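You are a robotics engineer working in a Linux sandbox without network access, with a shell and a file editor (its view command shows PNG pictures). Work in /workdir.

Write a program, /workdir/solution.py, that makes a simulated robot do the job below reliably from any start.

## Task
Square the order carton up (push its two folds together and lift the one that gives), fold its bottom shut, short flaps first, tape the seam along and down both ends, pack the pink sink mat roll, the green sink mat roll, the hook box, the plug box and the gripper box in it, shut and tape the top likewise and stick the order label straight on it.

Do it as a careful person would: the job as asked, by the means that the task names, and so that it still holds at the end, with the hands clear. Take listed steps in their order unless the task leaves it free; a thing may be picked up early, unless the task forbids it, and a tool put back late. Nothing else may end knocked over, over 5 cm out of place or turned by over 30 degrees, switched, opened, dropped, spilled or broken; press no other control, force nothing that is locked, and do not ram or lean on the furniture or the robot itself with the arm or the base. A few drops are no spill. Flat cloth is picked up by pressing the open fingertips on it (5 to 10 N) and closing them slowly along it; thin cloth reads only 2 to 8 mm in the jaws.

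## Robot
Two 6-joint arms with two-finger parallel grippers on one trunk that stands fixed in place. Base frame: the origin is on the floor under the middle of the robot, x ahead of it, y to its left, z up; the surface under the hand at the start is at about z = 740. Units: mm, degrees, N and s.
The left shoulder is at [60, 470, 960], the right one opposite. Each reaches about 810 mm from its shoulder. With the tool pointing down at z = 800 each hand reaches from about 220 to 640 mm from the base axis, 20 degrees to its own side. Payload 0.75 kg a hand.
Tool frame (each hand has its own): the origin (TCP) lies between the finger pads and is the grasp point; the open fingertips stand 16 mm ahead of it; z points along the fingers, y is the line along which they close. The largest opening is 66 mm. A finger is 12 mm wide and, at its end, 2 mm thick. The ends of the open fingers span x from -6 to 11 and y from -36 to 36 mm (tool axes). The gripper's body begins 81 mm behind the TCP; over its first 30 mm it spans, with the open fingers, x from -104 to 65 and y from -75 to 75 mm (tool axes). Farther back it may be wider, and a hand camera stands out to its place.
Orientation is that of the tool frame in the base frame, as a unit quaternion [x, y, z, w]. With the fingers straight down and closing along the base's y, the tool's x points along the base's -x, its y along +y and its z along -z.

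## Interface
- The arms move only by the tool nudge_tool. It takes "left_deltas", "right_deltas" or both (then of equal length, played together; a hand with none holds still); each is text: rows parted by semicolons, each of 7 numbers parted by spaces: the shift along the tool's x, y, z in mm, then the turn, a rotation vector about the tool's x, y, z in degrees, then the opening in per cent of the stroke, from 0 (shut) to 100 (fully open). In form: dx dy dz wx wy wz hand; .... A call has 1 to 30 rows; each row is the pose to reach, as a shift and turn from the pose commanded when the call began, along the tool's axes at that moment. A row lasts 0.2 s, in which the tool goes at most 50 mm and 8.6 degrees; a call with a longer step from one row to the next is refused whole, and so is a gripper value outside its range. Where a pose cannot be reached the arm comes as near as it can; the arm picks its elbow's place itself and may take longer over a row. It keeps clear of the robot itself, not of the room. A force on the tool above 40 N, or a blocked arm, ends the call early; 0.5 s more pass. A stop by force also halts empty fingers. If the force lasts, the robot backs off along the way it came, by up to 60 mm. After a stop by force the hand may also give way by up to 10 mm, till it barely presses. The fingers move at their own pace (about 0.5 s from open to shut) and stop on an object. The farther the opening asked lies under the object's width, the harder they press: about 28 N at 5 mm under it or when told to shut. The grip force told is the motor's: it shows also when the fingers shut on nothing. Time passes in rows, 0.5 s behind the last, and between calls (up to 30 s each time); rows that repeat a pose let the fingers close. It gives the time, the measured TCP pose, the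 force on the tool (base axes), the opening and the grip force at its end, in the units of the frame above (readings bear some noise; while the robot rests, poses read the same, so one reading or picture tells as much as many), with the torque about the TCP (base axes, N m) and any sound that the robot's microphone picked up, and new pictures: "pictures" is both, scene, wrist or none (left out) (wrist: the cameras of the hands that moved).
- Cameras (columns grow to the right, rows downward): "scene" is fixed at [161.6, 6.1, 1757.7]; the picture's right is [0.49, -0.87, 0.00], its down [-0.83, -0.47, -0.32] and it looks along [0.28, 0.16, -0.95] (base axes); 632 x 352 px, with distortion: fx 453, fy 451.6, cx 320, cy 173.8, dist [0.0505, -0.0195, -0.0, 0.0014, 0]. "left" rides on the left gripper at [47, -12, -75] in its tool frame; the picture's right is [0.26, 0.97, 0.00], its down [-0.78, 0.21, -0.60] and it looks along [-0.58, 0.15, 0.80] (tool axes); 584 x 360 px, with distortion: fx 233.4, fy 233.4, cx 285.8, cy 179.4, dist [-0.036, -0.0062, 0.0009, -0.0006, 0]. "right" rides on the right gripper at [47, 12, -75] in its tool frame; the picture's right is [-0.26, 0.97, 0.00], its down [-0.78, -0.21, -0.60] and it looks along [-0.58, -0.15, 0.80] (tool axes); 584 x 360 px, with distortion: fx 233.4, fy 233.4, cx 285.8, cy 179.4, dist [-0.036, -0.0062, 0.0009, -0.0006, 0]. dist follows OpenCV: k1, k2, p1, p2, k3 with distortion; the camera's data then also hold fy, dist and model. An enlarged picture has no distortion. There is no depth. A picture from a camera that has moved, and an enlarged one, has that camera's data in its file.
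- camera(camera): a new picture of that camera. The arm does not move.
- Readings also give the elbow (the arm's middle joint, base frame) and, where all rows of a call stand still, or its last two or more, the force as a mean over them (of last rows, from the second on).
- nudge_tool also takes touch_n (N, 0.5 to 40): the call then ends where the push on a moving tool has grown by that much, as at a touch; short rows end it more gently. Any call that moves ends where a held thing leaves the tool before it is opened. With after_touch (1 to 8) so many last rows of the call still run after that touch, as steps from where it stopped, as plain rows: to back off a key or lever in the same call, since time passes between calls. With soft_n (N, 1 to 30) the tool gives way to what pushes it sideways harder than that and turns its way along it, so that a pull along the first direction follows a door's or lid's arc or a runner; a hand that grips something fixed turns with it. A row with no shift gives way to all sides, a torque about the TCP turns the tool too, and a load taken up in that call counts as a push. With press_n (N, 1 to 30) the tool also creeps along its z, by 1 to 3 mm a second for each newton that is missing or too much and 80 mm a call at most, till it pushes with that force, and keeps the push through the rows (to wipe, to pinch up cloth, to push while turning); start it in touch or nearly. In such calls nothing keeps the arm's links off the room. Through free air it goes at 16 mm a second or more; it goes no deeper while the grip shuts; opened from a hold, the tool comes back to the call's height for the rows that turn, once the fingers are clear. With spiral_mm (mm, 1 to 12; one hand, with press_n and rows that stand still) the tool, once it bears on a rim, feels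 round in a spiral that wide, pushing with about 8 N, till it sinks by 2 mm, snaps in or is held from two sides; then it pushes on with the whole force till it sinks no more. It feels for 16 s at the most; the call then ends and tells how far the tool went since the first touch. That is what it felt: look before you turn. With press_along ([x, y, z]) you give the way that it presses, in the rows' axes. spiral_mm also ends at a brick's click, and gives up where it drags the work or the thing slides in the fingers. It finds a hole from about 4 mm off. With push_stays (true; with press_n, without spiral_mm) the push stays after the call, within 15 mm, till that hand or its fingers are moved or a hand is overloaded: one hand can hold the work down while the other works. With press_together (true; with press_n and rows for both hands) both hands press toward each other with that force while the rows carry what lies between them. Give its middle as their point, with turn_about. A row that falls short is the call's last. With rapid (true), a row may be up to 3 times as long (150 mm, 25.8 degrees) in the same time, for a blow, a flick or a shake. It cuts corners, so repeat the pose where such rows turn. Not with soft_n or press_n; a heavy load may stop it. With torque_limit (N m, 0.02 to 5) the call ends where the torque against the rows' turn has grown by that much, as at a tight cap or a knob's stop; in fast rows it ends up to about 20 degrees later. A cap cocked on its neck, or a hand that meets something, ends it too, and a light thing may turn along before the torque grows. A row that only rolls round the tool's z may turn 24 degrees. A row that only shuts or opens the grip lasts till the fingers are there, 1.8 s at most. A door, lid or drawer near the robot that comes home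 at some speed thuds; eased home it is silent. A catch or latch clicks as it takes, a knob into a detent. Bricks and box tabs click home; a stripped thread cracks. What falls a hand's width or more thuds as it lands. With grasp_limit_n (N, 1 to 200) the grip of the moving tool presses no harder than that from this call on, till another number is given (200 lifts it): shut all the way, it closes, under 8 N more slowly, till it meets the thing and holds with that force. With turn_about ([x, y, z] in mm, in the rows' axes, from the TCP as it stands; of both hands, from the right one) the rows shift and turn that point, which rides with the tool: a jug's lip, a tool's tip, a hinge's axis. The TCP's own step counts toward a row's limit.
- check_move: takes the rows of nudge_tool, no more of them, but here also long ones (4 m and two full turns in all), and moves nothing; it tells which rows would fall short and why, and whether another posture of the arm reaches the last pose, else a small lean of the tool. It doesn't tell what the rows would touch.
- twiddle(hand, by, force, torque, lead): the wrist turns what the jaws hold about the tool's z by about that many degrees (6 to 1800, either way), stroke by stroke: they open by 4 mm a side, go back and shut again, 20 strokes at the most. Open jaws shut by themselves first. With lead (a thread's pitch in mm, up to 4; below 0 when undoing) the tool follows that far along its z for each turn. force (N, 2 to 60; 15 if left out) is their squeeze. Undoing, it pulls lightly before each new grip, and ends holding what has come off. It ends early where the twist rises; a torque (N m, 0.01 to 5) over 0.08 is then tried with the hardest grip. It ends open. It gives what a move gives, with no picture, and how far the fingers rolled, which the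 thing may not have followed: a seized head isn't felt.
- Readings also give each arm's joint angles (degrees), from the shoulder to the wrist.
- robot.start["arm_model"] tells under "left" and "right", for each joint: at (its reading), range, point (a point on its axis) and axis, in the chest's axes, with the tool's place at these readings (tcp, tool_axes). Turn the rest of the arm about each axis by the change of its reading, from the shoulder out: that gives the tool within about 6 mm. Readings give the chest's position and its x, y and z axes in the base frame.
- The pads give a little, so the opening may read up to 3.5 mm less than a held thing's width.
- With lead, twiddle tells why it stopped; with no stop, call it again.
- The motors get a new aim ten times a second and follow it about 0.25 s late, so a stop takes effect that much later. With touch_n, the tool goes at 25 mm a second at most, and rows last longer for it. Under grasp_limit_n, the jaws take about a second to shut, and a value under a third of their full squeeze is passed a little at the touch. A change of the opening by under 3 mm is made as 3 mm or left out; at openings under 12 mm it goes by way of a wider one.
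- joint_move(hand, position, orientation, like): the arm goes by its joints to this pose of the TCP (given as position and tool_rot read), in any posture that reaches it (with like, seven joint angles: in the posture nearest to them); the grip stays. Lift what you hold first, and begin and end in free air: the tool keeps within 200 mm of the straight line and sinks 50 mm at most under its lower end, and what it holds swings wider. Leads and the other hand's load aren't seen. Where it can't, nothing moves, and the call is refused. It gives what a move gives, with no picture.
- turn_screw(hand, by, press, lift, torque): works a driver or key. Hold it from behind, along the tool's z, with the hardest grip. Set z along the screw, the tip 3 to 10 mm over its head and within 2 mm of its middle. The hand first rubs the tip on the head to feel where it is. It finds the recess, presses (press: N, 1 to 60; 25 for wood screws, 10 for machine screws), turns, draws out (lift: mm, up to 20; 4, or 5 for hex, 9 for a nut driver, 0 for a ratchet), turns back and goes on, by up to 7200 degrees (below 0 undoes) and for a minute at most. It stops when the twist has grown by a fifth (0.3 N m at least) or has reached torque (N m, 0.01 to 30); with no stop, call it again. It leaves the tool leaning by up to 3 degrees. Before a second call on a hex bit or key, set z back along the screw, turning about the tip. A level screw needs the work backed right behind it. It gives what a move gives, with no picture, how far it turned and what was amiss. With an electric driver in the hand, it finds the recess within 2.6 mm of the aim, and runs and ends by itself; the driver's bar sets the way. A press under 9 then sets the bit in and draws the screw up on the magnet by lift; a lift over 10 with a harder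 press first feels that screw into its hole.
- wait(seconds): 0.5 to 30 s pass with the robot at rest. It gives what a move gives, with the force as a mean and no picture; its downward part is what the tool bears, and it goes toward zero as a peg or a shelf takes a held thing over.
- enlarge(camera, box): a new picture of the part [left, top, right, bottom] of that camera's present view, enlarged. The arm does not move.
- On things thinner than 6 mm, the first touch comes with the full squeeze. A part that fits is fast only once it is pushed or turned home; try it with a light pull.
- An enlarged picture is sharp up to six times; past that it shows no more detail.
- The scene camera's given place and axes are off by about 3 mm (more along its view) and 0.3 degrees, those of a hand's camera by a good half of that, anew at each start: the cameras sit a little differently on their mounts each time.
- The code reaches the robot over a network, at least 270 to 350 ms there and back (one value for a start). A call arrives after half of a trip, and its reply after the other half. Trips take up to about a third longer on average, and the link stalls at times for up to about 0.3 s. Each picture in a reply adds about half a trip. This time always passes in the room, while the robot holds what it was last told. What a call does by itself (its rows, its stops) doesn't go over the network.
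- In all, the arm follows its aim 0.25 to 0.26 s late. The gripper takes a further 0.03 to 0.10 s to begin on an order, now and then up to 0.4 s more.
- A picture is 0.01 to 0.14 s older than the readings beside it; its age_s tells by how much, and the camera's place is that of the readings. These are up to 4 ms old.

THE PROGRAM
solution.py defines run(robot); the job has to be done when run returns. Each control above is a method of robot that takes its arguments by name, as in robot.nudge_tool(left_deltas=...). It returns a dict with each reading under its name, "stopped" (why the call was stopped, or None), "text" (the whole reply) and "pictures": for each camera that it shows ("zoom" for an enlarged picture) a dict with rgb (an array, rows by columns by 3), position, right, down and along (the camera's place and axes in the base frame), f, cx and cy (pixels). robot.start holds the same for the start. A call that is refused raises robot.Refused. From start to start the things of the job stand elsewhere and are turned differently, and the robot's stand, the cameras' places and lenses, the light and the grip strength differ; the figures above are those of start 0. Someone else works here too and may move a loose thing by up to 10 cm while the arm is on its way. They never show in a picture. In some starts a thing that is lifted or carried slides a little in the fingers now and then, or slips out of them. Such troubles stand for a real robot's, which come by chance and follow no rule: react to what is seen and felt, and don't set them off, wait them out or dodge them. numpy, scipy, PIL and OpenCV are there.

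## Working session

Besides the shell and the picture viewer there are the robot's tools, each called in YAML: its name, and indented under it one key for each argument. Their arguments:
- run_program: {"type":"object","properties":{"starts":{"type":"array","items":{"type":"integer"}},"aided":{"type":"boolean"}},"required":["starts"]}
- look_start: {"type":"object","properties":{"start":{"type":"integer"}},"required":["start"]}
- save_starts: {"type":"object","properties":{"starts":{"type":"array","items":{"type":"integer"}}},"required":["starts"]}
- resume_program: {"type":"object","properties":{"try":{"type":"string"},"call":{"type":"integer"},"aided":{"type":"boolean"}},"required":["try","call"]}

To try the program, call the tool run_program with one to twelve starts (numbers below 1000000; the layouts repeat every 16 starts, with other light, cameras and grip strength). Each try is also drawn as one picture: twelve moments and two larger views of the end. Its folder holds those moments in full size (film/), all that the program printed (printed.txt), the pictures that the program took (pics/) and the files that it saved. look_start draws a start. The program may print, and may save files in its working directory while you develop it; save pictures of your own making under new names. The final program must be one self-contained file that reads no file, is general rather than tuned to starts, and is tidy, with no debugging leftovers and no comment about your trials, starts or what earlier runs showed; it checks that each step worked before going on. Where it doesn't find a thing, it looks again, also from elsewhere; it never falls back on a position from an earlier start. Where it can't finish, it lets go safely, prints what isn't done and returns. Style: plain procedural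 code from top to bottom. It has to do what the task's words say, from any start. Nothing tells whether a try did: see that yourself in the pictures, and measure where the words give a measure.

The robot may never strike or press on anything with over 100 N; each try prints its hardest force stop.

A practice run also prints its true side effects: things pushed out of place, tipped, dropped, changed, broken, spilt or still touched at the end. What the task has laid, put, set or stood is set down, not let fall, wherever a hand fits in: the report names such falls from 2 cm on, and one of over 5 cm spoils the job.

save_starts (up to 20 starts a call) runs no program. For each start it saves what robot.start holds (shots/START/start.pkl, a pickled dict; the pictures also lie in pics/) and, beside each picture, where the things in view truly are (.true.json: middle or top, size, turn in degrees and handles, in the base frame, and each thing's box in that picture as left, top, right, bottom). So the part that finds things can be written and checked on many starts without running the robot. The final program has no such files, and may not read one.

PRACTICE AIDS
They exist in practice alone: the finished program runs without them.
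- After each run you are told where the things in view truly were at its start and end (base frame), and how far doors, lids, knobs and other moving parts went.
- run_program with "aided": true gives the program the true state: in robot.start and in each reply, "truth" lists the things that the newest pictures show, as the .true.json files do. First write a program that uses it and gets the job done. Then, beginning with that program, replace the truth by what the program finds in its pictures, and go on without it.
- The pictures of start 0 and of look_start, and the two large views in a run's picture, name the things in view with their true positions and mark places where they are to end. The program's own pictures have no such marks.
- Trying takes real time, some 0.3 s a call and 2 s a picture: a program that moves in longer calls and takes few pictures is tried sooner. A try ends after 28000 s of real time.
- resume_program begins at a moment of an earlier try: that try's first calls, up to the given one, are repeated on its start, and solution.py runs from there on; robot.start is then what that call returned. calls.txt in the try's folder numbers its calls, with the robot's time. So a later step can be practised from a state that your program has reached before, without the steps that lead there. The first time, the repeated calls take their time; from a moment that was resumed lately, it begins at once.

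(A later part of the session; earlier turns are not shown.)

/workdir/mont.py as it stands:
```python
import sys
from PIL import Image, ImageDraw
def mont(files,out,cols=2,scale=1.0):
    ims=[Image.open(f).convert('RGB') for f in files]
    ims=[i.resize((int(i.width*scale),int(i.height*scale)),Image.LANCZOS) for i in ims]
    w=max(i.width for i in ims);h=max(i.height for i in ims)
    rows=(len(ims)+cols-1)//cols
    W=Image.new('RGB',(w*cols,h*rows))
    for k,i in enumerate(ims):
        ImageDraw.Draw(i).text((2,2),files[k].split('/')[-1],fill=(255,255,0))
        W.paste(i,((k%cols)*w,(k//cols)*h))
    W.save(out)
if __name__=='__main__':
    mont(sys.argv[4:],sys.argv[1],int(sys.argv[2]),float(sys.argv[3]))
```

```bash
cd /workdir; cat dev/open_up.py dev/close.py
```

```text
# ---------------------------------------------------------------- opening the carton

class Flap:
    """Tool poses at a flap. n points from its hinge into the carton; the wrist tilts along the hinge towards t."""

    def __init__(self, hinge, n, t, along, tilt, camera=1):
        self.hinge, self.n, self.t, self.tilt, self.camera = hinge + along * t, n, t, tilt, camera

    def way(self, angle):
        return sin(angle) * self.n + cos(angle) * Z

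    def axes(self, angle, tilt=None):
        tilt, d = self.tilt if tilt is None else tilt, self.way(angle)
        return frame(-cos(tilt) * d - sin(tilt) * self.t, self.camera * (cos(tilt) * self.t - sin(tilt) * d))

    def pinch(self, angle, opening=0, r=62, lean=None):
        return self.hinge + r * self.way(angle), self.axes(angle if lean is None else lean), opening

    def push(self, angle, lean, opening, r, tilt=None, off=2):
        """The outer fingertip on the flap's outside."""
        point = self.hinge + r * self.way(angle) + off * self.way(angle - 90)
        return tip(point + 0.33 * opening * self.way(lean + 90), self.axes(lean, tilt), opening)


def lay_out():
    """Slide the flat carton to where both folds are free for the fingers."""
    cam, sides = view('scene'), {1: [300], -1: [-240]}
    for name in list(THINGS)[:5]:
        for place in candidates(name, cam)[:1]:
            solids = shape(name, *place)
            for x, y, _ in placed(solids, *edge_points(solids, 10)[:2]):
                if abs(x - 445) < 140:
                    sides[np.sign(place[1])].append(y)
    goal = A(445, (min(sides[1]) + max(sides[-1])) / 2, 0)
    T('lay out', f1(goal), i0([min(sides[1]), max(sides[-1])]))

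    def fingers(place, z):
        return {h: [tip(A(*place[:2], z) + turn(Z, place[2]) @ (SIDE[h] * 125 * Y), turn(X, -10 * SIDE[h]) @ DOWN, 0)] for h in HANDS}

    for _ in range(3):
        place = measure(lying, S['carton'], (30, 30, 8, 0.1))[:3]
        if (abs(place - goal) < (15, 8, 3)).all():
            return
        move(step=45, **{h: swing(h, w[0]) for h, w in fingers(place, TABLE + 120).items()})
        move(**fingers(place, TABLE + 30))
        for h in HANDS:
            bear(h, 5 * Z)
        move(step=8, give=0, **fingers(place, TABLE + 10))
        for way in (goal, goal):
            move(step=8, give=12, free=Z, **fingers(way, TABLE + 10))
            T('slide')
        for h in HANDS:
            bear(h)
        move(**{h: [(pose(h)[0] + 40 * Z, at(h)[1])] for h in HANDS}, give=0)
        S['carton'][:3] = goal
        park(*HANDS)


def corner(hand):
    """The edge of the fingertips on the camera's side."""
    p, R = pose(hand)
    return p + R @ A(9, 0, 16)


def at_fold(hand, y, z, lean):
    """The open fingers along a fold of the lying carton, their inner edge at y from its first middle."""
    M = turn(Z, S['carton'][2])
    R = M @ turn(X, -SIDE[hand] * lean) @ frame(-Z, -SIDE[hand] * Y)
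    return tip(A(*S['carton'][:2], TABLE + z) + y * M[:, 1] - 9 * R[:, 0], R, 100)


def squeeze(angle, newtons, rise, give=0, shift=0):
    """Hold the two folds where they are when the walls meet at this angle; gives their distance."""
    fold = (LENGTH + WIDTH) / 2 - shift
    high = np.interp(angle, (50, 95), (0, 28))
    left = at_fold('left', fold + BOARD * sin(angle) - high / np.tan(np.radians(max(angle, 90))), 4 + high,
                   np.interp(angle, (45, 95), (12, 36)))
    right = at_fold('right', fold - LENGTH - WIDTH * cos(angle) - 2 * sin(angle), rise + WIDTH * (sin(angle) - sin(FLAT)),
                    np.interp(angle, (40, 100, 125), (20, 5, 15)))
    way = unit(left[0] - right[0])
    bear('left', newtons * way + 2 * Z * (angle < 50))
    bear('right', -newtons * way)
    move(step=6, hold=1, give=give, left=[left], right=[right])
    return norm(corner('left') - corner('right'))


def start_fold(rise):
    """Push the flat carton's folds together and lift the right one; tells whether the walls part."""
    def both(out, z, lean):
        return {h: [at_fold(h, SIDE[h] * ((LENGTH + WIDTH) / 2 + out[k]), z, lean[k])] for k, h in enumerate(HANDS)}

    move(step=45, **{h: swing(h, w[0]) for h, w in both((-20, -20), 130, (-10, -10)).items()})
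    move(**both((-20, -20), 24, (-15, -15)), fix=1)
    move(step=6, **both((24, 36), 24, (-15, -15)))
    move(step=10, **both((7, 7), 24, (12, 20)), fix=1)
    for h in HANDS:
        bear(h, 3 * Z)
    move(step=8, hold=1, give=0, **both((7, 7), 2, (12, 20)))
    floor = {h: corner(h)[2] - TABLE for h in HANDS}
    T('floor', f1(list(floor.values())), pic=True)
    if max(floor.values()) < 9:
        bear('right')
        go('right', at_fold('right', -(LENGTH + WIDTH) / 2 - 3, floor['right'] + rise, 20), step=5, fix=2)
        for newtons in (5, 12):
            span = squeeze(FLAT, newtons, floor['right'] + rise)
            T('touch', round(span, 1), round(corner('right')[2] - TABLE - floor['right'], 1))
        for angle, newtons in ((9, 13), (10, 17), (22, 15)):
            closer = span - squeeze(angle, newtons, floor['right'] + rise)
            T('lift', angle, round(closer, 1))
            if closer > 20:
                break
        if 4 < closer < 20:
            return True
        squeeze(FLAT, 6, floor['right'] + rise + 3)
    for h in HANDS:
        bear(h)
    move(give=0, **{h: [(pose(h)[0] + A(0, 8 * SIDE[h], 4), at(h)[1]), (pose(h)[0] + 60 * Z, at(h)[1])] for h in HANDS})
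    park(*HANDS)
    return False


def square_up():
    """Open the carton and bend it past square, so that it stays open."""
    for rise in (3.5, 5, 2, 4, 3):
        lay_out()
        if start_fold(rise):
            break
    else:
        raise Trouble('the carton did not open')
    ck('p')
    for angle in (32, 44, 56, 68, 80, 90, 100):
        shift = min(WIDTH * (1 - cos(angle)), S['carton'][1] + 93)
        span = squeeze(angle, np.interp(angle, (30, 60), (13, 8)), 6, give=10, shift=shift)
        if span < 280:
            break
        T('open', angle, round(span), round(np.sqrt(LENGTH ** 2 + WIDTH ** 2 + 2 * LENGTH * WIDTH * cos(angle))), pic=angle in (56, 80, 100))
    fold = (LENGTH + WIDTH) / 2 - shift

    def on_wall(angle, off=0):
        return at_fold('right', fold - LENGTH - WIDTH * cos(angle) - 3 - off, WIDTH * sin(angle), np.interp(angle, (100, 125), (5, 15)))

    bear('left')
    bear('right', A(0, -3, 9))
    move(step=8, give=0, left=[at_fold('left', fold + 30, 32, 36), at_fold('left', fold + 85, 75, 36)], right=[on_wall(106), on_wall(112)])
    T('alone', pic=True)
    go('left', at_fold('left', fold + 175, 150, 36))
    for angle in (120, 128, 135):
        go('right', on_wall(angle), step=8, give=8)
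        T('bend', angle, pic=angle == 135)
    bear('right')
    go('right', *[on_wall(angle, 3) for angle in range(128, 70, -8)], step=6, give=0)
    T('eased', pic=True)
    go('right', up(on_wall(80, 30), 70))
    park(*HANDS)
    x, y, yaw, _ = S['carton']
    shear = measure(lying, A(*(A(x, y, 0) + turn(Z, yaw) @ Y * (fold - LENGTH / 2))[:2], yaw, 90), (15, 30, 5, 20))[3]
    require(abs(shear - 90) < 25, 'the carton does not stay open')


def holds_board(hand):
    return 0.8 < width(hand) < 9


def stand_up():
    """Take the open carton by a bottom flap, tip it bottom up and turn its seam towards the robot."""
    def held(centre, M, opening=0):
        hinge = -WIDTH / 2 * A(cos(shear), sin(shear), 0) + A(0, -BOARD / 2, LONG_HINGE)
        p, R, _ = Flap(hinge, Y, -X, 30, 35).pinch(0)
        return centre + M @ p, M @ R, opening

    def tipped(t, clear):
        M = turn(Z, yaw * (1 - t)) @ turn(Y, 90 * t - 90) @ turn(Z, 90)
        centre = A(x, y, 0) + (spot() - A(x, y, 0)) * min(1, 2 * t)
        return held(centre + (TABLE + clear + abs(M[2]) @ A(0, WIDTH / 2 * sin(shear) + BOARD, FLAP + LONG_HINGE)) * Z, M)

    def turned(t, clear):
        M = turn(Z, 90 - 90 * t) @ turn(X, clear / 4)
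        return held(spot() + (TABLE + clear + FLAP + LONG_HINGE) * Z, M)

    for _ in range(4):
        x, y, yaw, shear = measure(lying, S['carton'], (25, 30, 6, 20))
        first = (*tipped(0, 0)[:2], 85)
        before = up(back(first, 75), 12)
        go('right', *swing('right', up(before, 140)), step=45)
        go('right', before, fix=1)
        go('right', first, step=12, fix=1)
        grip('right', 0)
        T('flap', pic=True)
        if holds_board('right'):
            break
        grip('right', 85)
        go('right', before, up(before, 140), step=15, give=0)
        park('right')
    else:
        raise Trouble('the bottom flap was missed')
    go('right', *[tipped(t, 14) for t in np.linspace(0, 1, 7)], step=15, deg=5, give=0)
    T('tipped', pic=True)
    go('right', *[turned(t, 22) for t in np.linspace(0, 1, 7)], step=15, deg=4, give=0)
    T('turned', pic=True)
    go('right', turned(1, 1), step=6, hold=1, give=0)
    grip('right', 100)
    go('right', back(at('right'), 70), step=15, give=0)
    park('right')
    S['carton'] = A(*spot()[:2], 0, shear)
    look([0] * 4)


# ---------------------------------------------------------------- shutting an end

def together(flaps, way, **how):
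    return move(**{h: way(f) for h, f in flaps.items()}, **how)


def fold(flaps, peak, rest, pinched=45):
    """Turn pinched flaps part of the way, push them on with one finger, and let them spring back."""
    def pushed(f, angle, off=2):
        return f.push(angle, np.interp(angle, (25, 60, 90), (25, 10, 0)), 100, 66, np.interp(angle, (25, 90), (1, 0.6)) * f.tilt, off)

    together(flaps, lambda f: [f.pinch(a) for a in np.linspace(15, pinched, 4)], step=10, deg=5, give=0)
    T('p45')
    together(flaps, lambda f: [f.pinch(pinched, 100)], hold=2, give=0)
    for angles in np.array_split(np.r_[25:peak:10, peak], 4):
        together(flaps, lambda f: [pushed(f, a) for a in angles], step=10, deg=5, give=15)
        T('fold', angles[-1], pic=angles[-1] == peak)
    together(flaps, lambda f: [*[pushed(f, a, 10) for a in range(peak - 20, rest - 11, -10)], up(pushed(f, rest - 10, 10), 30)], step=15)


def take_long_flaps(where):
    """Pinch both long flaps and set the carton square on a spot by them."""
    def long_flaps(C, e, t):
        return {h: Flap(C + SIDE[h] * (WIDTH + BOARD) / 2 * t + 4 * Z, SIDE[h] * np.cross(Z, e), -e, 0, 10) for h in HANDS}

    C, e, t = place()
    both, angle = long_flaps(C, e, t), -S['carton'][6:].mean()
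    move(step=45, **{h: swing(h, up(f.pinch(angle, 100, lean=15), 110)) for h, f in both.items()})
    together(both, lambda f: [up(f.pinch(angle, 100, lean=15), 60)], fix=1)
    together(both, lambda f: [f.pinch(angle, 100, lean=15)], step=15)
    together(both, lambda f: [f.pinch(max(12, angle))], hold=3, give=0)
    T('pinch', pic=True)
    require(all(map(holds_board, HANDS)), 'the long flaps were missed')
    S['carton'] = A(*where, 90)
    both = long_flaps(*place())
    together(both, lambda f: [f.pinch(max(15, angle))], step=8, hold=1, give=6)
    T('square')
    return both


def flare(where):
    """Bend the long flaps outwards a little, so that a hand fits between them."""
    both = take_long_flaps(where)
    together(both, lambda f: [f.pinch(a) for a in (25, 35, 46, 35, 20)], step=10, deg=5, give=0)
    together(both, lambda f: [f.pinch(20, 50)], hold=2, give=0)
    together(both, lambda f: [back(f.pinch(20, 50), 70)], step=15, give=0)
    park(*HANDS)
    look((0, 0, -18, -18))


def spread():
    """Bend the long flaps out of the short flaps' way."""
    fold(take_long_flaps(spot()), 105, 50)
    park(*HANDS)
    look((0, 0, -50, -50))


def shut_short():
    """Crease both short flaps inwards; the hand that is not folding steadies the carton."""
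    C, e, t = place()
    n = np.cross(t, Z)
    near, far = Flap(C - 122 * e, n, t, 10, 22), Flap(C + 122 * e, -n, -t, 18, 38)
    start = {'left': near.pinch(0, 80), 'right': far.pinch(0, 80, lean=12)}
    flaps(0, 0, -50, -50)
    move(step=45, **{h: swing(h, up(back(start[h], 60), 40)) for h in HANDS})
    move(**{h: [back(start[h], 60)] for h in HANDS}, fix=1)
    move(step=15, **{h: [start[h]] for h in HANDS})
    move(left=[at('left', 0)], right=[far.pinch(12)], hold=3, give=0)
    T('pinch', pic=True)
    require(all(map(holds_board, HANDS)), 'the short flaps were missed')
    flaps(None, 12, -50, -50)
    fold({'left': near}, 122, 70)
    flaps(70, None, -50, -50)
    R = frame(0.5 * n - 0.15 * t - 0.87 * Z, -n)
    go('left', tip(C - 160 * e + 70 * Z, R, 100), tip(C - 140 * e - 15 * Z, R, 100), step=20)
    go('left', tip(C - 124 * e - 15 * Z, R, 100), step=8, give=0)
    fold({'right': far}, 122, 70, 36 if S['upright'] else 45)
    flaps(66, 66, -50, -50)


def hold_short():
    """Hold both short flaps down with the left hand's open fingers between their edges."""
    def between_flaps(x, z):
        return tip(C + x * e + 57 * t + z * Z, turn(e, -5) @ frame(-Z, -t), 100)

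    def aside(x, y, z, lean):
        return tip(C + x * e + y * t + z * Z, frame(sin(lean) * t - cos(lean) * Z, -t), 0)

    C, e, t = look((66, 66, -50, -50))
    far = Flap(C + 122 * e, -e, -t, 18, 27)
    go('right', far.push(60, 0, 0, 45, off=22))
    go('right', *[far.push(a, 0, 0, 45) for a in (65, 80, 95, 105)], step=10, give=8)
    T('hold')
    flaps(66, 105, -50, -50)
    go('left', up(back(at('left'), 30), 70), between_flaps(-60, 70), between_flaps(-24, 45))
    go('left', between_flaps(-24, 10), between_flaps(-22, -18), step=10, give=5)
    T('near')
    go('left', between_flaps(0, -20), step=6, give=5)
    T('wedge', pic=True)
    flaps(105, 105, -50, -50)
    go('right', aside(85, -55, 20, 25), aside(75, -110, 85, 35), aside(45, -185, 85, 60), step=20)
    T('free')


def shut_long():
    """Fold the long flaps over the short ones, and leave the left hand pressing both down at the seam."""
    C, e, t = look((100, 100, -50, -50))
    right = Flap(C - (WIDTH + BOARD) / 2 * t + 4 * Z, t, -e, 102, 54, -1)
    first = right.pinch(-50, 100, 60, lean=-32)
    above = (first[0] + 60 * right.way(-45), *first[1:])
    go('right', up(above, 20), above)
    go('right', first, step=12)
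    go('right', right.pinch(-42, 0, 60, lean=-32), right.pinch(-32, 0, 60), step=7, hold=2, give=0)
    T('pinch', pic=True)
    require(holds_board('right'), 'the right long flap was missed')
    flaps(105, 105, -50, None)
    for angles in ((-20, -10, 0), (12, 24, 36), (46, 55)):
        go('right', *[right.pinch(a, 0, 60) for a in angles], step=10, deg=5, give=10)
        T('right', angles[-1])
    flaps(90, 90, -50, 55)
    left = Flap(C + (WIDTH + BOARD) / 2 * t + 4 * Z, -t, -e, -20, 28)
    first = left.pinch(-50, 100, 64, lean=-40)
    go('left', up(at('left'), 45), shifted(at('left'), A(0, 30, 90, 0, 0, 0)), step=15)
    go('left', (first[0] + 60 * left.way(-45), *first[1:]))
    go('left', first, step=12)
    T('left -50', pic=True)
    flaps(90, 90, None, 55)
    for angles in ((-50, -40, -30, -20), (-10, 0, 10), (22, 34, 45)):
        go('left', *[left.push(a, -30, 100, 62) for a in angles], step=10, deg=5, give=15)
        T('left', angles[-1])
    flaps(90, 90, 65, 65)
    move(left=[left.push(53, -20, 100, 60), left.push(61, -7, 100, 58)], right=[right.pinch(a, 0, 60) for a in (58, 59)],
         step=8, deg=5, give=20)
    T('65', pic=True)
    grip('right', 25)
    go('right', (at('right')[0] - 38 * e + 8 * Z, at('right')[1]), step=12, give=0)
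    go('right', shifted(at('right'), A(0, -150, 70, 0, 0, 0)))
    flaps(90, 90, 90, 90)
    for _ in range(3):
        go('left', tip(C + 15 * e + 6 * Z, frame(sin(30) * e - cos(30) * Z, -e), 100), step=6, give=45)
        T('down')
    look([90] * 4)
```

```bash
cd /workdir; cat dev/tape.py
```

```text
# ---------------------------------------------------------------- taping

# The gun's axes: from the handle to the roller, from the roller to the blade, and up as it lies.
HELD = turn(Y, -10) @ np.diag([-1.0, 1, -1])
GUN_GRIP, GUN_MASS = A(-195, 33, -11), A(-120, 45, 0)
ROLLER = -HELD @ GUN_GRIP


def gun_in_hand(seat):
    """The gun's roller and axes in the tool frame, when it has slid, swivelled and pried the fingers apart by this much."""
    turned = turn(Z, seat[4]) @ turn(Y, seat[3])
    return seat[:3] + turned @ ROLLER, turned @ HELD


def gun_pose(roller, axes, *opening):
    R = axes @ (turn(Y, S['seat'][3]) @ HELD).T
    return (A(roller) - R @ gun_in_hand(S['seat'])[0], R, *opening)


def roller():
    p, R = pose('right')
    return p + R @ gun_in_hand(S['seat'])[0]


def gun_solids(seat, p, R):
    """The handle, and the tape on its roll, on its way to the roller and on the roller."""
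    offset, held = gun_in_hand(seat)
    centre, axes = p + R @ offset, R @ held
    return (drum(centre, axes, 25, 48) + drum(centre + axes @ (GUN_HUB * A(1, 1, 0)), axes, 108, 48)
            + [solid(centre + axes @ A(-34, 39, 0), axes @ turn(Z, -62), 100, 1, 48), solid(centre + axes @ GUN_HANDLE, axes, 126, 22, 38)])


def see_gun():
    """Measure how the gun sits in the fingers; it shifts there a little at every push."""
    def tint(rgb):
        return tinted(29, 11, 0.55)(rgb) | THINGS['tape gun'][0](rgb)

    def share(result):
        return result[1][:, 0].sum() / (result[1][:, 1].sum() + 40)

    def seated(swivel, pry):
        return fit(lambda x: (gun_solids(x, p, R), cams), S['seat'] + A(0, 0, 0, swivel, pry), (4, 2, 2, 5, 5), tint,
                   spans=(40, 25, 15, 8, 4), spacing=5)

    require(width('right') > 17, 'the tape gun slipped from the fingers')
    p, R = pose('right')
    cams = [{**cam, 'hiding': cam['hiding'] + S['panels']} for cam in (view('scene', (roller() + p) / 2, 150), view('left'), view('right'))]
    best = seated(0, 0)
    if share(best) < 0.28:
        best = max([best] + [seated(swivel, pry) for swivel in range(-36, 37, 12) for pry in (0, 10)], key=share)
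    T('note', 'seat', f1(best[0]), i0(best[1]), GUN(cams))
    if share(best) > 0.22:
        S['seat'] = best[0]


def gun_rolled(place, angle, *opening):
    """The gun rolled up from its place by this angle, with its nose on the table."""
    roller = A(*place[:2], 0) - turn(Z, place[2]) @ GUN_HUB - angle / 2 * X
    roller[2] = TABLE + 12 * sin(angle) + 29 * cos(angle)
    yaw = np.interp(angle, (10, 82), (wrap(place[2]), -20))
    return gun_pose(roller, turn(Z, yaw) @ turn(A(cos(25), sin(25), 0), angle), *opening)


def gun_upright(lean, e=X):
    t = np.cross(Z, e)
    return turn(t, -lean) @ np.column_stack([-Z, e, -t])


GUN_AWAY = A(480, -260, 920), gun_upright(10)
GUN_ROLL = (8, 20, 35, 50, 66, 82)


def roll_gun(place, angles):
    for angle in angles:
        S['loads']['right']['gun'] = -4.5 * Z * min(1, 0.6 + angle / 150) * (angle > 0), HELD @ (GUN_MASS - GUN_GRIP) * min(1, angle / 62)
        go('right', gun_rolled(place, angle), step=10, deg=4, give=0)


def lift_gun():
    """Roll the gun up about its nose, since it would swivel in the fingers if lifted flat."""
    S['seat'] = np.zeros(5)
    for _ in range(3):
        place = hover('tape gun', 'right', lambda place, rise: up(gun_rolled(place, 0, 90), rise + 10))
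        S.setdefault('gun home', place)
        go('right', gun_rolled(place, 0), step=10, fix=1)
        grip('right', 0)
        T('gun')
        if 17 < width('right') < 28:
            break
        go('right', up(gun_rolled(place, 0, 90), 3), up(gun_rolled(place, 0), 110), step=15, hold=1, give=0)
        park('right')
    else:
        raise Trouble('the tape gun was missed')
    roll_gun(place, GUN_ROLL)
    go('right', up(gun_rolled(place, GUN_ROLL[-1]), 70), gun_pose(*GUN_AWAY), step=20, deg=5)
    T('gun up')
    see_gun()


def sits_well():
    return abs(S['seat'][3] - 3) < 12


def take_gun():
    """Take the gun, anew if it does not sit well, and bring it above the far wall."""
    lift_gun()
    for _ in range(2):
        if not sits_well():
            put_gun_back()
            lift_gun()
    S['shift'] = np.zeros(3)
    go('right', gun_at(152, -160, 30, 16), gun_at(152, 0, 30, 16), step=20, fix=1)
    see_gun()


def put_gun_back():
    place = S['gun home']
    go('right', gun_pose(*GUN_AWAY), step=20, deg=5)
    see_gun()
    go('right', up(gun_rolled(place, GUN_ROLL[-1]), 70), step=20, deg=5)
    go('right', up(gun_rolled(place, GUN_ROLL[-1]), 20), step=20, deg=5, fix=1)
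    roll_gun(place, (*GUN_ROLL[::-1], 0))
    T('gun down')
    grip('right', 90)
    go('right', up(at('right'), 110), step=15, give=0)
    park('right')


def on_seam(x, y, z):
    """A point given from the middle of the shut carton's upper side."""
    C, e, t = place()
    return C + x * e + y * t + (z + 6) * Z


def gun_at(x, y, z, lean):
    """The pose with the roller at this point. At the wall the gun is set a little askew, against its swivelling."""
    for skew in range(5 if z < 0 else 0, -13, -1):
        p, R = gun_pose(on_seam(x, y, z), gun_upright(lean, turn(Z, skew) @ place()[1]))
        if arm('right', p, R)[0][1] < 63 and reach('right', p, R) < 565:
            break
    return p, R


def roll(x, y, z, lean, press=(0, 0, 0), step=6):
    """Take the roller to a point, pressing so that this force comes back; what it is off by shifts the next aim."""
    bear('right', press, ROLLER)
    p, R = gun_at(x, y, z, lean)
    go('right', (p + S['shift'], R), step=step, deg=4, give=0)
    error = on_seam(x, y, z) - roller()
    S['shift'] = limited(S['shift'] + error, 20)
    if norm(press):
        facing = unit(press)
        S['shift'] += (np.clip(-error[2], -8, 8) * facing[2] - S['shift'] @ facing) * facing
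    T('roll', x, z, round(norm(press)), i0(-error @ turn(Z, S['carton'][2])), i0(S['shift']), TWIST(), *RL(), hands='right')
    return norm(error)


def rips():
    """How often tape was heard to come off the roll since last asked."""
    count = S['heard'].count('rip')
    S['heard'].clear()
    return count


def tape_wall():
    """Push the roller against the far wall at three heights, deeper and deeper till tape is heard to come off."""
    for z in (-50, -30, -11):
        for depth in (15, 21, 26, 26):
            if roller()[2] > on_seam(0, 0, 0)[2]:
                go('right', gun_at(154, 0, 0, 12), step=12)
            roll(147, 0, z, 7, step=10)
            see_gun()
            for x in (145, 141):
                roll(x, 0, z, 7)
            rips()
            roll(136 - depth, 0, z, 7, 3.5 * place()[1], step=30)
            roll(145, 0, z, 7, step=10)
            stuck = rips()
            see_gun()
            if not sits_well():
                go('right', gun_at(154, 0, 0, 12), gun_at(152, 0, 30, 16), gun_at(152, -160, 30, 16), step=15)
                put_gun_back()
                take_gun()
            if stuck:
                break


def tape_seam(stops):
    """Roll along the seam from stop to stop; go over a stretch again where no tape came off."""
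    for start, x in zip(stops, stops[1:]):
        for y in (0, 0, 7, -7):
            rips()
            if roll(x, y, 14, 2, press=6.5 * Z, step=8) < 22 and rips():
                break
            roll(x, y, 28, 2)
            roll(start, y, 26, 2)
            see_gun()
            roll(start, y, 22, 2)
            roll(start, y, 14, 2, press=6.5 * Z)
        else:
            raise Trouble('the tape does not take on the seam')


def press_down(flat, newtons):
    """Hold the carton down with the left hand's fingertips."""
    go('left', up(flat, 30), step=15, fix=1)
    go('left', up(flat, 4), step=10, give=0)
    bear('left', newtons * Z, 16 * Z)
    go('left', flat, step=10, give=0)


def tape_half():
    """Roll the tape up the far wall and along the seam past its middle, and tear it off."""
    _, e, _ = place()
    tape_wall()
    for x, z in ((143, 12), (128, 23)):
        roll(x, 0, z, 5)
    see_gun()
    for x, z in ((114, 23), (102, 21)):
        roll(x, 0, z, 2)
    roll(101, 0, 14, 2, press=7 * Z)
    tape_seam((101, 72))
    bear('left')
    go('left', up(at('left'), 5), step=5, give=0)
    go('left', shifted(at('left'), A(-10, 10, 30, 0, 0, 0)), step=15)
    press_down(tip(on_seam(10, 64, 0), turn(e, -45) @ frame(-Z, -e), 0), 10)
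    T('hold')
    tape_seam((72, 38, 5, -28))
    for x, y, z in ((-32, 0, 45), (-45, -15, 130)):
        roll(x, y, z, 8, step=10)
    bear('left')
    go('left', up(at('left'), 60), step=15, give=0)
    park('left')


def tape_shows(cam, points):
    """Whether each row of points across the seam is redder in its middle than at its ends, or glares there."""
    colours = sample(cam['rgb'], project(cam, A(points)))
    board = np.median(np.hstack([colours[:, :5], colours[:, -5:]]), 1)
    more = (np.median(colours[:, 5:-5], 1) - board) / board[:, :1]
    print('  tape', i0(100 * (more[:, 0] - more[:, 1])), i0(100 * more.min(1)))
    return ((more[:, 0] - more[:, 1] > 0.04) | (more.min(1) > 0.08)).all()


def taped():
    """Whether tape shows on the seam's near half, and whether on its far half and well down the far wall."""
    across = np.r_[-44:-31:3, -15:16:3, 32:45:3]
    _, e, t = look([90] * 4)
    cam = view('scene', on_seam(0, 0, 0), 150)
    near, far = (tape_shows(cam, [[on_seam(end * x, y, 0) for y in across] for x in range(10, 111, 20)]) for end in (-1, 1))
    stand = on_seam(207, -76, 33), turn(Z, S['carton'][2]) @ frame(A(0.46, 0.53, -0.71), A(0.87, -0.4, 0.27)), 100
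    go('right', *swing('right', up(stand, 70)), stand, step=40, hold=1)
    cam = view('right')
    go('right', up(stand, 70))
    error, _ = fit(lambda x: (S['panels'], [moved(cam, x, cam['position'])]), np.zeros(6), (3, 3, 3, 1, 1, 1), CARDBOARD,
                   spans=(20, 10, 5, 3), spacing=6)
    cam = moved(cam, error, cam['position'])
    WALL(cam, on_seam(LENGTH / 2 + BOARD, 0, 0), t)
    park('right')
    return near, tape_shows(cam, [[on_seam(LENGTH / 2 + BOARD, y, -z) for y in across] for z in (12, 30, 50)]) and far


def turn_carton(goal):
    """Turn the shut carton to this yaw on its spot, stroke by stroke, with two opposite corners between the open fingers."""
    def home(yaw):
        return A(*spot()[:2], hinge_height() + 6) + (0 if S['upright'] else 24 * abs(sin(yaw))) * X - 10 * X

    def stroke(corner):
        """How far the left hand can take this corner round."""
        bearing = wrap(yaw + np.degrees(np.arctan2(corner[1] * WIDTH, corner[0] * LENGTH)))
        return round(np.clip(goal - yaw, 28 - bearing, 145 - bearing)) * (28 <= bearing <= 160), bearing

    def cage(more, off=0, high=0):
        M, centre, out = turn(Z, yaw + more), home(yaw + more) + (start - home(yaw)) * (1 - more / by), {}
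        for h, side in SIDE.items():
            outward, way = side * M @ unit(corner), unit(A(0.25, -0.35 * side, -0.9))
            point = centre + side * M @ (corner * A(LENGTH / 2 + BOARD, WIDTH / 2 + BOARD, 0)) + (off - 9) * outward
            out[h] = tip(point + 33 * way + high * Z, frame(way, outward), 100)
        return out

    def carry(*cages, **how):
        move(**{h: [c[h] for c in cages] for h in HANDS}, **how)

    for _ in range(6):
        start, yaw = on_seam(0, 0, 0), S['carton'][2]
        if abs(goal - yaw) < 4:
            S['carton'][2] = wrap(yaw, 180)
            return place()
        corner = max(A([1, 1, 0], [-1, 1, 0], [-1, -1, 0], [1, -1, 0]), key=lambda c: (abs(stroke(c)[0]), stroke(c)[1]))
        by = stroke(corner)[0]
        move(step=45, **{h: swing(h, w) for h, w in cage(0, 35, 72).items()})
        carry(cage(0, 35), step=20, fix=1)
        carry(cage(0), step=8, give=0)
        T('caged', pic=True)
        carry(*map(cage, np.linspace(0, by + 3 * np.sign(by), abs(by) // 8 + 2)[1:]), cage(by), step=10, deg=4, give=0)
        T('spun', pic=True)
        carry(cage(by, 35), cage(by, 35, 72), step=15, give=0)
        park(*HANDS)
        S['carton'][:3] = *(home(yaw + by) + 10 * X)[:2], yaw + by
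        look([90] * 4)
    raise Trouble('the carton does not turn')


def tape():
    """Tape the seam and both ends in two overlapping strips; the left hand is holding the flaps down."""
    for _ in range(5):
        take_gun()
        tape_half()
        put_gun_back()
        near, far = taped()
        if near and far:
            turn_carton(0)
            return
        _, e, _ = turn_carton(165 if far else -15)
        flat = tip(on_seam(15, 0, 0), frame(sin(30) * e - cos(30) * Z, -e), 100)
        go('left', *swing('left', up(flat, 60)), step=45)
        press_down(flat, 15)
    raise Trouble('the tape does not cover the seam and both ends')
```

```bash
cd /workdir; cat dev/pack.py dev/label.py; cat /tmp/col.py
```

```text
# ---------------------------------------------------------------- turning over and packing

PACKING_SPOT = A(378, 5, 0)

# For each article: the hand, where it is to lie in the carton, where it is held along its length, and the tilt towards the robot.
GOODS = {
    'pink sink mat roll': ('left', (0, -26), 0, 10),
    'green sink mat roll': ('left', (0, 26), -15, 10),
    'hook box': ('right', (68, 0), -22, 25),
    'plug box': ('right', (-5, 0), 0, 10),
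    'gripper box': ('right', (-71, 0), 18, -7),
}
HAND_CORNERS = A([[0, 80, -73], [0, -80, -73], [-110, 0, -90], [72, 0, -73]])


def turn_over():
    """Clamp the carton between the fingertips of both hands and roll it onto its taped bottom, in two quarter turns."""
    def clamp(centre, angle, tilt=0, off=0):
        M = turn(Z, yaw * max(0, 1 - angle / 90)) @ turn(Y, -angle)
        return {h: tip(centre + SIDE[h] * (WIDTH / 2 + BOARD + 1 + off) * M[:, 1],
                       M @ turn(X, SIDE[h] * tilt) @ frame(-SIDE[h] * Y, Z), 100) for h in HANDS}

    def carry(*clamps, **how):
        move(**{h: [c[h] for c in clamps] for h in HANDS}, **how)

    def press(newtons):
        for h in HANDS:
            bear(h, SIDE[h] * newtons * Y, 16 * Z)

    def quarter(start, angle, end, tilt):
        carry(clamp(start, angle, off=9), step=20, fix=2)
        for newtons in (1, 4, 7, 10):
            press(newtons)
            carry(clamp(start, angle), step=4, hold=1, give=0)
        T('clamp', round(norm(pose('left')[0] - pose('right')[0])), pic=True)
        carry(clamp(A(*start[:2], TABLE + 235), angle), step=12, give=0)
        T('lifted', round(norm(pose('left')[0] - pose('right')[0])), pic=True)
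        require(norm(pose('left')[0] - pose('right')[0]) > WIDTH + 28, 'the carton slipped from between the hands')
        carry(*[clamp(A(*end[:2], TABLE + 235), angle + a) for a in range(10, 91, 10)], deg=5, give=0)
        T('rolled', round(norm(pose('left')[0] - pose('right')[0])), pic=True)
        carry(clamp(end + 25 * Z, angle + 90, tilt / 2), step=12, give=6, free=Y)
        T('above', pic=True)
        carry(clamp(end - 3 * Z, angle + 90, tilt), step=4, hold=1, give=0)
        T('down', pic=True)
        press(0)
        carry(clamp(end, angle + 90, tilt, 12), step=4, give=0)

    C, e, _ = look([90] * 4)
    yaw, start = S['carton'][2], C + 20 * e - 28 * Z
    middle, end = A(*start[:2], TABLE + 144), PACKING_SPOT + A(-20, 0, TABLE + 87)
    move(step=45, **{h: swing(h, w) for h, w in clamp(start + 110 * Z, 0, 10, 40).items()})
    quarter(start, 0, middle, 0)
    quarter(middle + 53 * X, 90, end, -16)
    carry(clamp(end + 40 * Z, 180, -25, 35), clamp(end + 150 * Z, 180, -25, 50), step=20)
    park(*HANDS)
    S['upright'], S['carton'] = True, A(*PACKING_SPOT[:2], 0, 90)
    look([0] * 4)


def height(name):
    _, size, middle = THINGS[name]
    return middle + size[2] / 2


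def holding(name, centre, axes, *opening):
    """The hand's pose for an article with this middle and these axes."""
    _, _, along, tilt = GOODS[name]
    high = 7 if 'roll' in name else height(name) / 2 - 3
    return (centre + axes @ A(along, 0, high), axes @ turn(Y, -tilt) @ DOWN, *opening)


def best_grasp(name, place, rise=0):
    """The way to take an article that keeps the hand off the carton's flaps; `rise` lifts it along its approach."""
    hand, size = GOODS[name][0], THINGS[name][1]
    side, options = SIDE[hand], []
    for more in (0, 90, 180, 270) if size[0] == size[1] else (0, 180):
        for lean in (0, 10, 20, 30):
            axes = turn(X, -side * lean) @ turn(Z, place[2] + more)
            p, R = holding(name, A(*place[:2], TABLE + height(name) / 2), axes)
            corners = p + HAND_CORNERS @ R.T
            crowding = max(0, 125 - (side * (corners[:, 1] - S['carton'][1])).min()) + max(0, corners[:, 0].max() - 690)
            cost = 2 * crowding + lean / 2 + strain(hand, p, R) + strain(hand, p + 120 * Z, R)
            options.append((cost, p + rise * axes[:, 2], R))
    return (*min(options, key=lambda option: option[0])[1:], min(100, (size[1] + 22) / 0.66))


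def pick(name):
    hand = GOODS[name][0]
    place = hover(name, hand, lambda place, rise: best_grasp(name, place, rise))
    go(hand, best_grasp(name, place), step=10, fix=1)
    grip(hand, 0, grasp_limit_n=12)
    wait(1)
    T('gripped', name, pic=True, hands=hand)
    return go(hand, (*best_grasp(name, place, 60)[:2], 0), step=15, hold=1, give=0) and width(hand) > 20


def stow(name):
    """Set the held article down in the carton."""
    def inside(y, z, lean):
        return holding(name, A(*C[:2], TABLE + z) + x * e + y * t, turn(e, lean) @ turn(Z, S['carton'][2]))

    hand, (x, y), _, _ = GOODS[name]
    C, e, t = place()
    floor, lean = 2 * BOARD + height(name) / 2, y / 2
    way = [inside(15 * SIDE[hand], 230, -15 * SIDE[hand]), inside(0.2 * y, 130, 0.2 * lean), inside(0.7 * y, floor + 35, 0.8 * lean)]
    held = (go(hand, up(at(hand), TABLE + 255 - at(hand)[0][2])) and go(hand, *swing(hand, way[0]), fix=1)
            and go(hand, *way[1:], step=15, fix=1) and go(hand, inside(y, floor + 6, lean), inside(y, floor - 2, lean), step=6, hold=1, give=0))
    T('stowed', name, held, pic=True, hands=hand)
    grip(hand, min(100, (THINGS[name][1][1] + 9) / 0.66))
    if held and 'roll' in name:
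        # Open the fingers beside the roll, to roll it to the wall and leave a lane for the boxes.
        low = tip(A(*C[:2], TABLE + 20), frame(0.18 * e - Z, -e), 0)
        go(hand, back(at(hand), 38), step=12, give=0)
        go(hand, up(low, 42), hold=2, fix=1)
        go(hand, low, *[(*low[:2], opening) for opening in range(10, 101, 10)], step=10, give=0)
        T('parted', pic=True, hands='left')
        go(hand, up(at(hand, 60), 5), way[1], way[0], step=15, give=0)
    elif held:
        go(hand, back(at(hand), 30), *way[::-1], step=15, give=0)


def showing(name):
    """How much of the article's colour shows inside the carton, as a share of its size."""
    tint, size, _ = THINGS[name]
    C, e, t = look((0, 0, -18, -18))
    cam, step = view('scene', C, 200), 3
    x, y = np.meshgrid(np.arange(-115, 116, step), np.arange(-80, 81, step))
    level = A(*C[:2], TABLE + height(name)) + x[..., None] * e + y[..., None] * t
    share = sample(tint(cam['rgb']).astype(np.float32), project(cam, level)).sum() * step ** 2 / size[:2].prod()
    T('note', 'packed', name, round(share, 2))
    return share


def pack():
    flare(PACKING_SPOT)
    for name, (hand, *_) in GOODS.items():
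        before = showing(name)
        for _ in range(4):
            if pick(name):
                stow(name)
            grip(hand, max(S['opening'][hand], 50), grasp_limit_n=200)
            park(hand)
            if showing(name) > before + 0.3:
                break
        else:
            raise Trouble(f'the {name} could not be packed')
        ck(name[:4])
        T('note', [(k, i0(v['centre'])) for v in S['robot'].truth for k in [v['name'][:4]] if k in ('sink','hook','plug','grip') and abs(v['centre'][1]) < 150])


# ---------------------------------------------------------------- the label

LABEL = THINGS['label'][1]
BITE = 11  # how far the fingertips reach over its edge


def at_label(edge, yaw, pitch, skew, *opening):
    """The left hand's pose for a label whose near edge is here and which points down by `pitch`."""
    axes = turn(Z, yaw) @ turn(Y, pitch)
    return tip(edge + BITE * axes[:, 0], axes @ turn(Z, skew) @ frame(X, Y), *opening)


def drooping(edge, yaw, pitch):
    """The label as it hangs from the fingers."""
    out = []
    for droop in (0, 10, 16, 18):
        axes = turn(Z, yaw) @ turn(Y, pitch + droop)
        out.append(solid(edge + LABEL[0] / 8 * axes[:, 0], axes, LABEL[0] / 4 + 0.5, *LABEL[1:]))
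        edge = edge + LABEL[0] / 4 * axes[:, 0]
    return out


def take_label():
    """Pinch the end that overhangs the feeder and draw the label off; gives how askew it is held."""
    def before(place, out, high, *opening):
        yaw = wrap(place[2], 180)
        edge = A(*place[:2], TABLE + height('label') + high) - (LABEL[0] / 2 + out) * turn(Z, yaw) @ X
        return at_label(edge, yaw, 20, max(0, 2 - yaw), *opening)

    place = hover('label', 'left', lambda place, rise: before(place, 35, rise - 25, 40), 'scene')
    go('left', before(place, 30, 3, 40), fix=1)
    go('left', before(place, 0, 3, 40), step=8, fix=1)
    grip('left', 0)
    T('label', LB(), pic=True, hands='left')
    go('left', before(place, 10, 10), before(place, 30, 25), before(place, 100, 70), before(place, 160, 170), step=8, give=0)
    return max(0, 2 - wrap(place[2], 180))


def stick_label():
    """Lay the label on the left long flap, far end first, and press it down all over."""
    def held(ahead, high, pitch, *opening):
        return at_label(edge + ahead * e + high * Z + off * A(1, 1, 0), yaw + off[2], pitch, skew, *opening)

    def finger(x, y, high):
        return tip(edge + x * e + y * t + high * Z, turn(e, 35) @ turn(Z, yaw) @ DOWN, 0)

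    def hanging():
        """How far the label hangs off its place; None if it is not in the fingers."""
        cams, goal = [view('scene', edge + 50 * e + 50 * Z, 100)], np.r_[(edge + 10 * e)[:2], yaw]
        seen, ((found, shown),) = fit(lambda x: (drooping(A(*x[:2], edge[2] + 65), x[2], 10), cams), goal, (10, 10, 8), WHITE,
                                      spans=(35, 20, 10, 5, 3), spacing=6)
        T('note', 'hanging', f1(seen - goal), found, shown, LB())
        return seen - goal if found > 0.4 * shown else None

    C, e, t = look([90] * 4)
    edge, yaw, off = C + 6 * Z + 42 * t - LABEL[0] / 2 * e, S['carton'][2], np.zeros(3)
    for _ in range(3):
        skew = take_label()
        go('left', held(10, 120, 10), held(10, 65, 10), step=20, fix=1)
        error = hanging()
        if error is not None:
            break
        go('left', held(10, 120, 10, 100))
        park('left')
    for _ in range(4):
        require(error is not None, 'the label did not stay in the fingers')
        if norm(error) < 2:
            break
        off -= error
        go('left', held(10, 65, 10), hold=1, fix=1)
        error = hanging()
    go('left', held(10, 45, 10), held(5, 30, 15), held(1, 16, 20), step=5, give=0)
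    T('laid', LB(), pic=True, hands='left')
    go('right', *swing('right', finger(95, 0, 80)), fix=1)
    go('right', finger(95, 0, 15), fix=1)
    bear('right', 6 * Z, 16 * Z)
    go('right', finger(95, 0, 0), step=5, give=0)
    go('left', held(1, 16, 20, 15), hold=2, give=0)
    go('left', held(-25, 18, 20), step=4, give=0)
    T('let go', LB(), pic=True)
    go('left', held(-40, 90, 20), step=15, give=0)
    park('left')
    for x in (100, 71, 43, 14):
        for y in (-24, 0, 24):
            bear('right')
            go('right', up(at('right'), 14), finger(x, y, 14), step=15, give=0)
            bear('right', 6 * Z, 16 * Z)
            go('right', finger(x, y, 0), step=7, give=0)
        T('dab', x, LB(), hands='right')
    bear('right')
    go('right', up(at('right'), 40), step=10, give=0)
    park('right')
    C, e, t = look([90] * 4)
    cams, goal = [view('scene', C + 42 * t, 100)], np.r_[(C + 42 * t)[:2], S['carton'][2]]
    seen, ((found, shown),) = fit(lambda x: ([solid(A(*x[:2], edge[2]), turn(Z, x[2]), *LABEL)], cams), goal, (10, 10, 8), WHITE, spacing=6)
    T('note', 'stuck', f1(seen - goal), found, shown, LB())
    require(found > 0.7 * shown and (abs(seen - goal) < (15, 8, 4)).all(), 'the label is not stuck straight on the carton')
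exec(open('/workdir/dev/off.py').read())
def table_colour(cam):
    x,y=np.meshgrid(np.arange(320,630,8),np.arange(-560,561,8)); P=np.column_stack([x.ravel(),y.ravel(),np.full(x.size,740)])
    px=project(cam,P); ok=((px>0)&(px<A(cam['rgb'].shape[1::-1])-1)).all(1)&((P-cam['position'])@cam['along']>50)
    px=px[ok]; px=px[first_hit(cam,px,cam['hiding'])<0]
    if len(px)<100: return None,0
    c=sample(cam['rgb'].astype(np.float32),px[None])[0]+1
    b=np.log(c[:,2]/c[:,0]); k=np.abs(b-np.percentile(b,80))<0.08
    return np.median(c[k],0),k.mean()
rows={}; tabs=[]
for s in range(56):
    d=pickle.load(open(f'/workdir/shots/{s}/start.pkl','rb')); S['reply']=d
    for n,c in d['pictures'].items():
        cam={**c,'name':n,'hiding':robot_solids(),**{k:A(c[k]) for k in ('position','right','down','along')}}
        t,share=table_colour(cam)
        if t is None: continue
        tabs.append((s,n,*t,share))
        tr=json.load(open(f'/workdir/shots/{s}/pics/000_{n}.true.json')); tr=tr if isinstance(tr,list) else tr['things']
        for o in tr:
            nm=o['name']
            if nm=='sink mat roll': nm='pink' if o['centre'][1]<355 else 'green'
            if nm not in('pink','green','hook box','plug box','gripper box','order label','order carton back wall','order carton left wall'): continue
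            l,tp,r,bt=o['box']; u=A((l+r)/2,(tp+bt)/2)
            if min(l,tp)<2 or r>c['rgb'].shape[1]-2 or bt>c['rgb'].shape[0]-2: continue
            if nm in('pink','green'):
                e=turn(Z,o['yaw'])@X; pts=project(cam,A([A(o['centre'])+k*e for k in (0,-70,-55,55,70)])); pts=pts[1:]-pts[0]+u
            else:
                w=min(r-l,bt-tp)*.18; pts=u+w*A([[a,b] for a in(-1,-.5,0,.5,1) for b in (-1,-.5,0,.5,1)])
            pts=pts[first_hit(cam,pts,cam['hiding'])<0]
            if len(pts)<3: continue
            col=sample(c['rgb'].astype(np.float32),pts[None])[0]; col=col[np.argsort(col.sum(1))[int(len(col)*.65)]]
            hsv=cv2.cvtColor((col/t*A(100,120,145)/255).astype(np.float32)[None,None],cv2.COLOR_RGB2HSV)[0,0]
            rows.setdefault(nm.replace('back ','').replace('left ',''),[]).append((wrap(hsv[0]-90)+90,*hsv[1:],s))
for nm,v in rows.items():
    v=A(v); print(nm,len(v),*[f'{k}{np.percentile(v[:,i],[0,3,50,97,100]).round(d_).tolist()}' for i,(k,d_) in enumerate((('h',0),('s',2),('v',2)))])
for n in ('scene','left','right'):
    t=A([x[2:] for x in tabs if x[1]==n]); print(n,len(t),'med',np.median(t,0).round(2),'G',np.percentile(t[:,1],[0,5,95,100]).round(),'B/R',np.percentile(t[:,2]/t[:,0],[0,5,50,95,100]).round(2),'share',np.percentile(t[:,3],[0,5]).round(2))
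```

```bash
cd /workdir; sed -i "s/            l,tp,r,bt=o\['box'\]/            if 'box' not in o: continue\n            l,tp,r,bt=o['box']/" /tmp/col.py; time python3 /tmp/col.py; ls runs | tail -15; ls runs/087_start17 runs/087_start17/pics | head -60
```

```text
gripper box 84 h[190.0, 196.0, 206.0, 217.0, 222.0] s[0.04, 0.05, 0.1, 0.2, 0.22] v[0.33, 0.74, 0.81, 0.94, 1.08]
order label 103 h[204.0, 207.0, 213.0, 220.0, 224.0] s[0.05, 0.07, 0.11, 0.2, 0.24] v[0.62, 0.76, 0.88, 1.06, 1.13]
order carton wall 177 h[28.0, 31.0, 35.0, 38.0, 39.0] s[0.29, 0.32, 0.35, 0.39, 0.42] v[0.37, 0.44, 0.51, 0.67, 0.73]
hook box 67 h[185.0, 189.0, 192.0, 195.0, 216.0] s[0.22, 0.46, 0.64, 0.7, 0.72] v[0.44, 0.46, 0.52, 0.69, 0.88]
plug box 59 h[46.0, 47.0, 50.0, 61.0, 64.0] s[0.31, 0.41, 0.65, 0.71, 0.87] v[0.28, 0.61, 0.72, 0.84, 0.95]
pink 55 h[-38.0, -36.0, -30.0, -26.0, -23.0] s[0.24, 0.27, 0.34, 0.38, 0.39] v[0.56, 0.58, 0.7, 0.87, 1.07]
green 31 h[129.0, 130.0, 144.0, 149.0, 149.0] s[0.37, 0.38, 0.42, 0.45, 0.46] v[0.38, 0.41, 0.56, 0.81, 0.83]
scene 56 med [121.46 129.46 136.07   0.49] G [ 83. 103. 156. 178.] B/R [0.88 1.01 1.14 1.21 1.25] share [0.24 0.33]
left 56 med [110.73 117.63 122.27   0.47] G [ 73.  86. 142. 160.] B/R [1.   1.02 1.11 1.23 1.28] share [0.36 0.41]
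right 56 med [127.1  137.8  142.52   0.32] G [ 93. 105. 163. 181.] B/R [1.03 1.05 1.12 1.21 1.25] share [0.21 0.24]
084_start10
085_start10
086_start0
087_start16
087_start17
087_start18
087_start19
087_start20
087_start22
087_start23
087_start24
087_start25
087_start26
087_start27
087_start29
runs/087_start17:
calls.txt
film
film.png
log.txt
pics
printed.txt
solution.py

runs/087_start17/pics:
000_left.json
000_left.png
000_right.json
000_right.png
000_scene.json
000_scene.png
004_zoom.json
004_zoom.png
008_left.json
008_left.png
011_left.json
011_left.png
014_left.json
014_left.png
016_left.json
016_left.png
020_left.json
020_left.png
023_left.json
023_left.png
030_right.json
030_right.png
033_right.json
033_right.png
036_right.json
036_right.png
038_right.json
038_right.png
042_right.json
042_right.png
045_right.json
045_right.png
049_zoom.json
049_zoom.png
050_zoom.json
050_zoom.png
054_left.json
054_left.png
057_left.json
057_left.png
060_left.json
060_left.png
062_left.json
062_left.png
066_left.json
066_left.png
069_left.json
069_left.png
075_right.json
075_right.png
real	0m3.235s
user	0m3.198s
sys	0m0.095s
```

```bash
cd /workdir; python3 mont.py pics/m.png 3 0.8 shots/0/pics/000_scene.png shots/17/pics/000_scene.png shots/26/pics/000_scene.png shots/16/pics/000_scene.png shots/22/pics/000_scene.png shots/42/pics/000_scene.png shots/0/pics/000_left.png shots/17/pics/000_left.png shots/27/pics/000_right.png shots/50/pics/000_scene.png shots/51/pics/000_scene.png shots/39/pics/000_scene.png
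```

```text
(no output)
```

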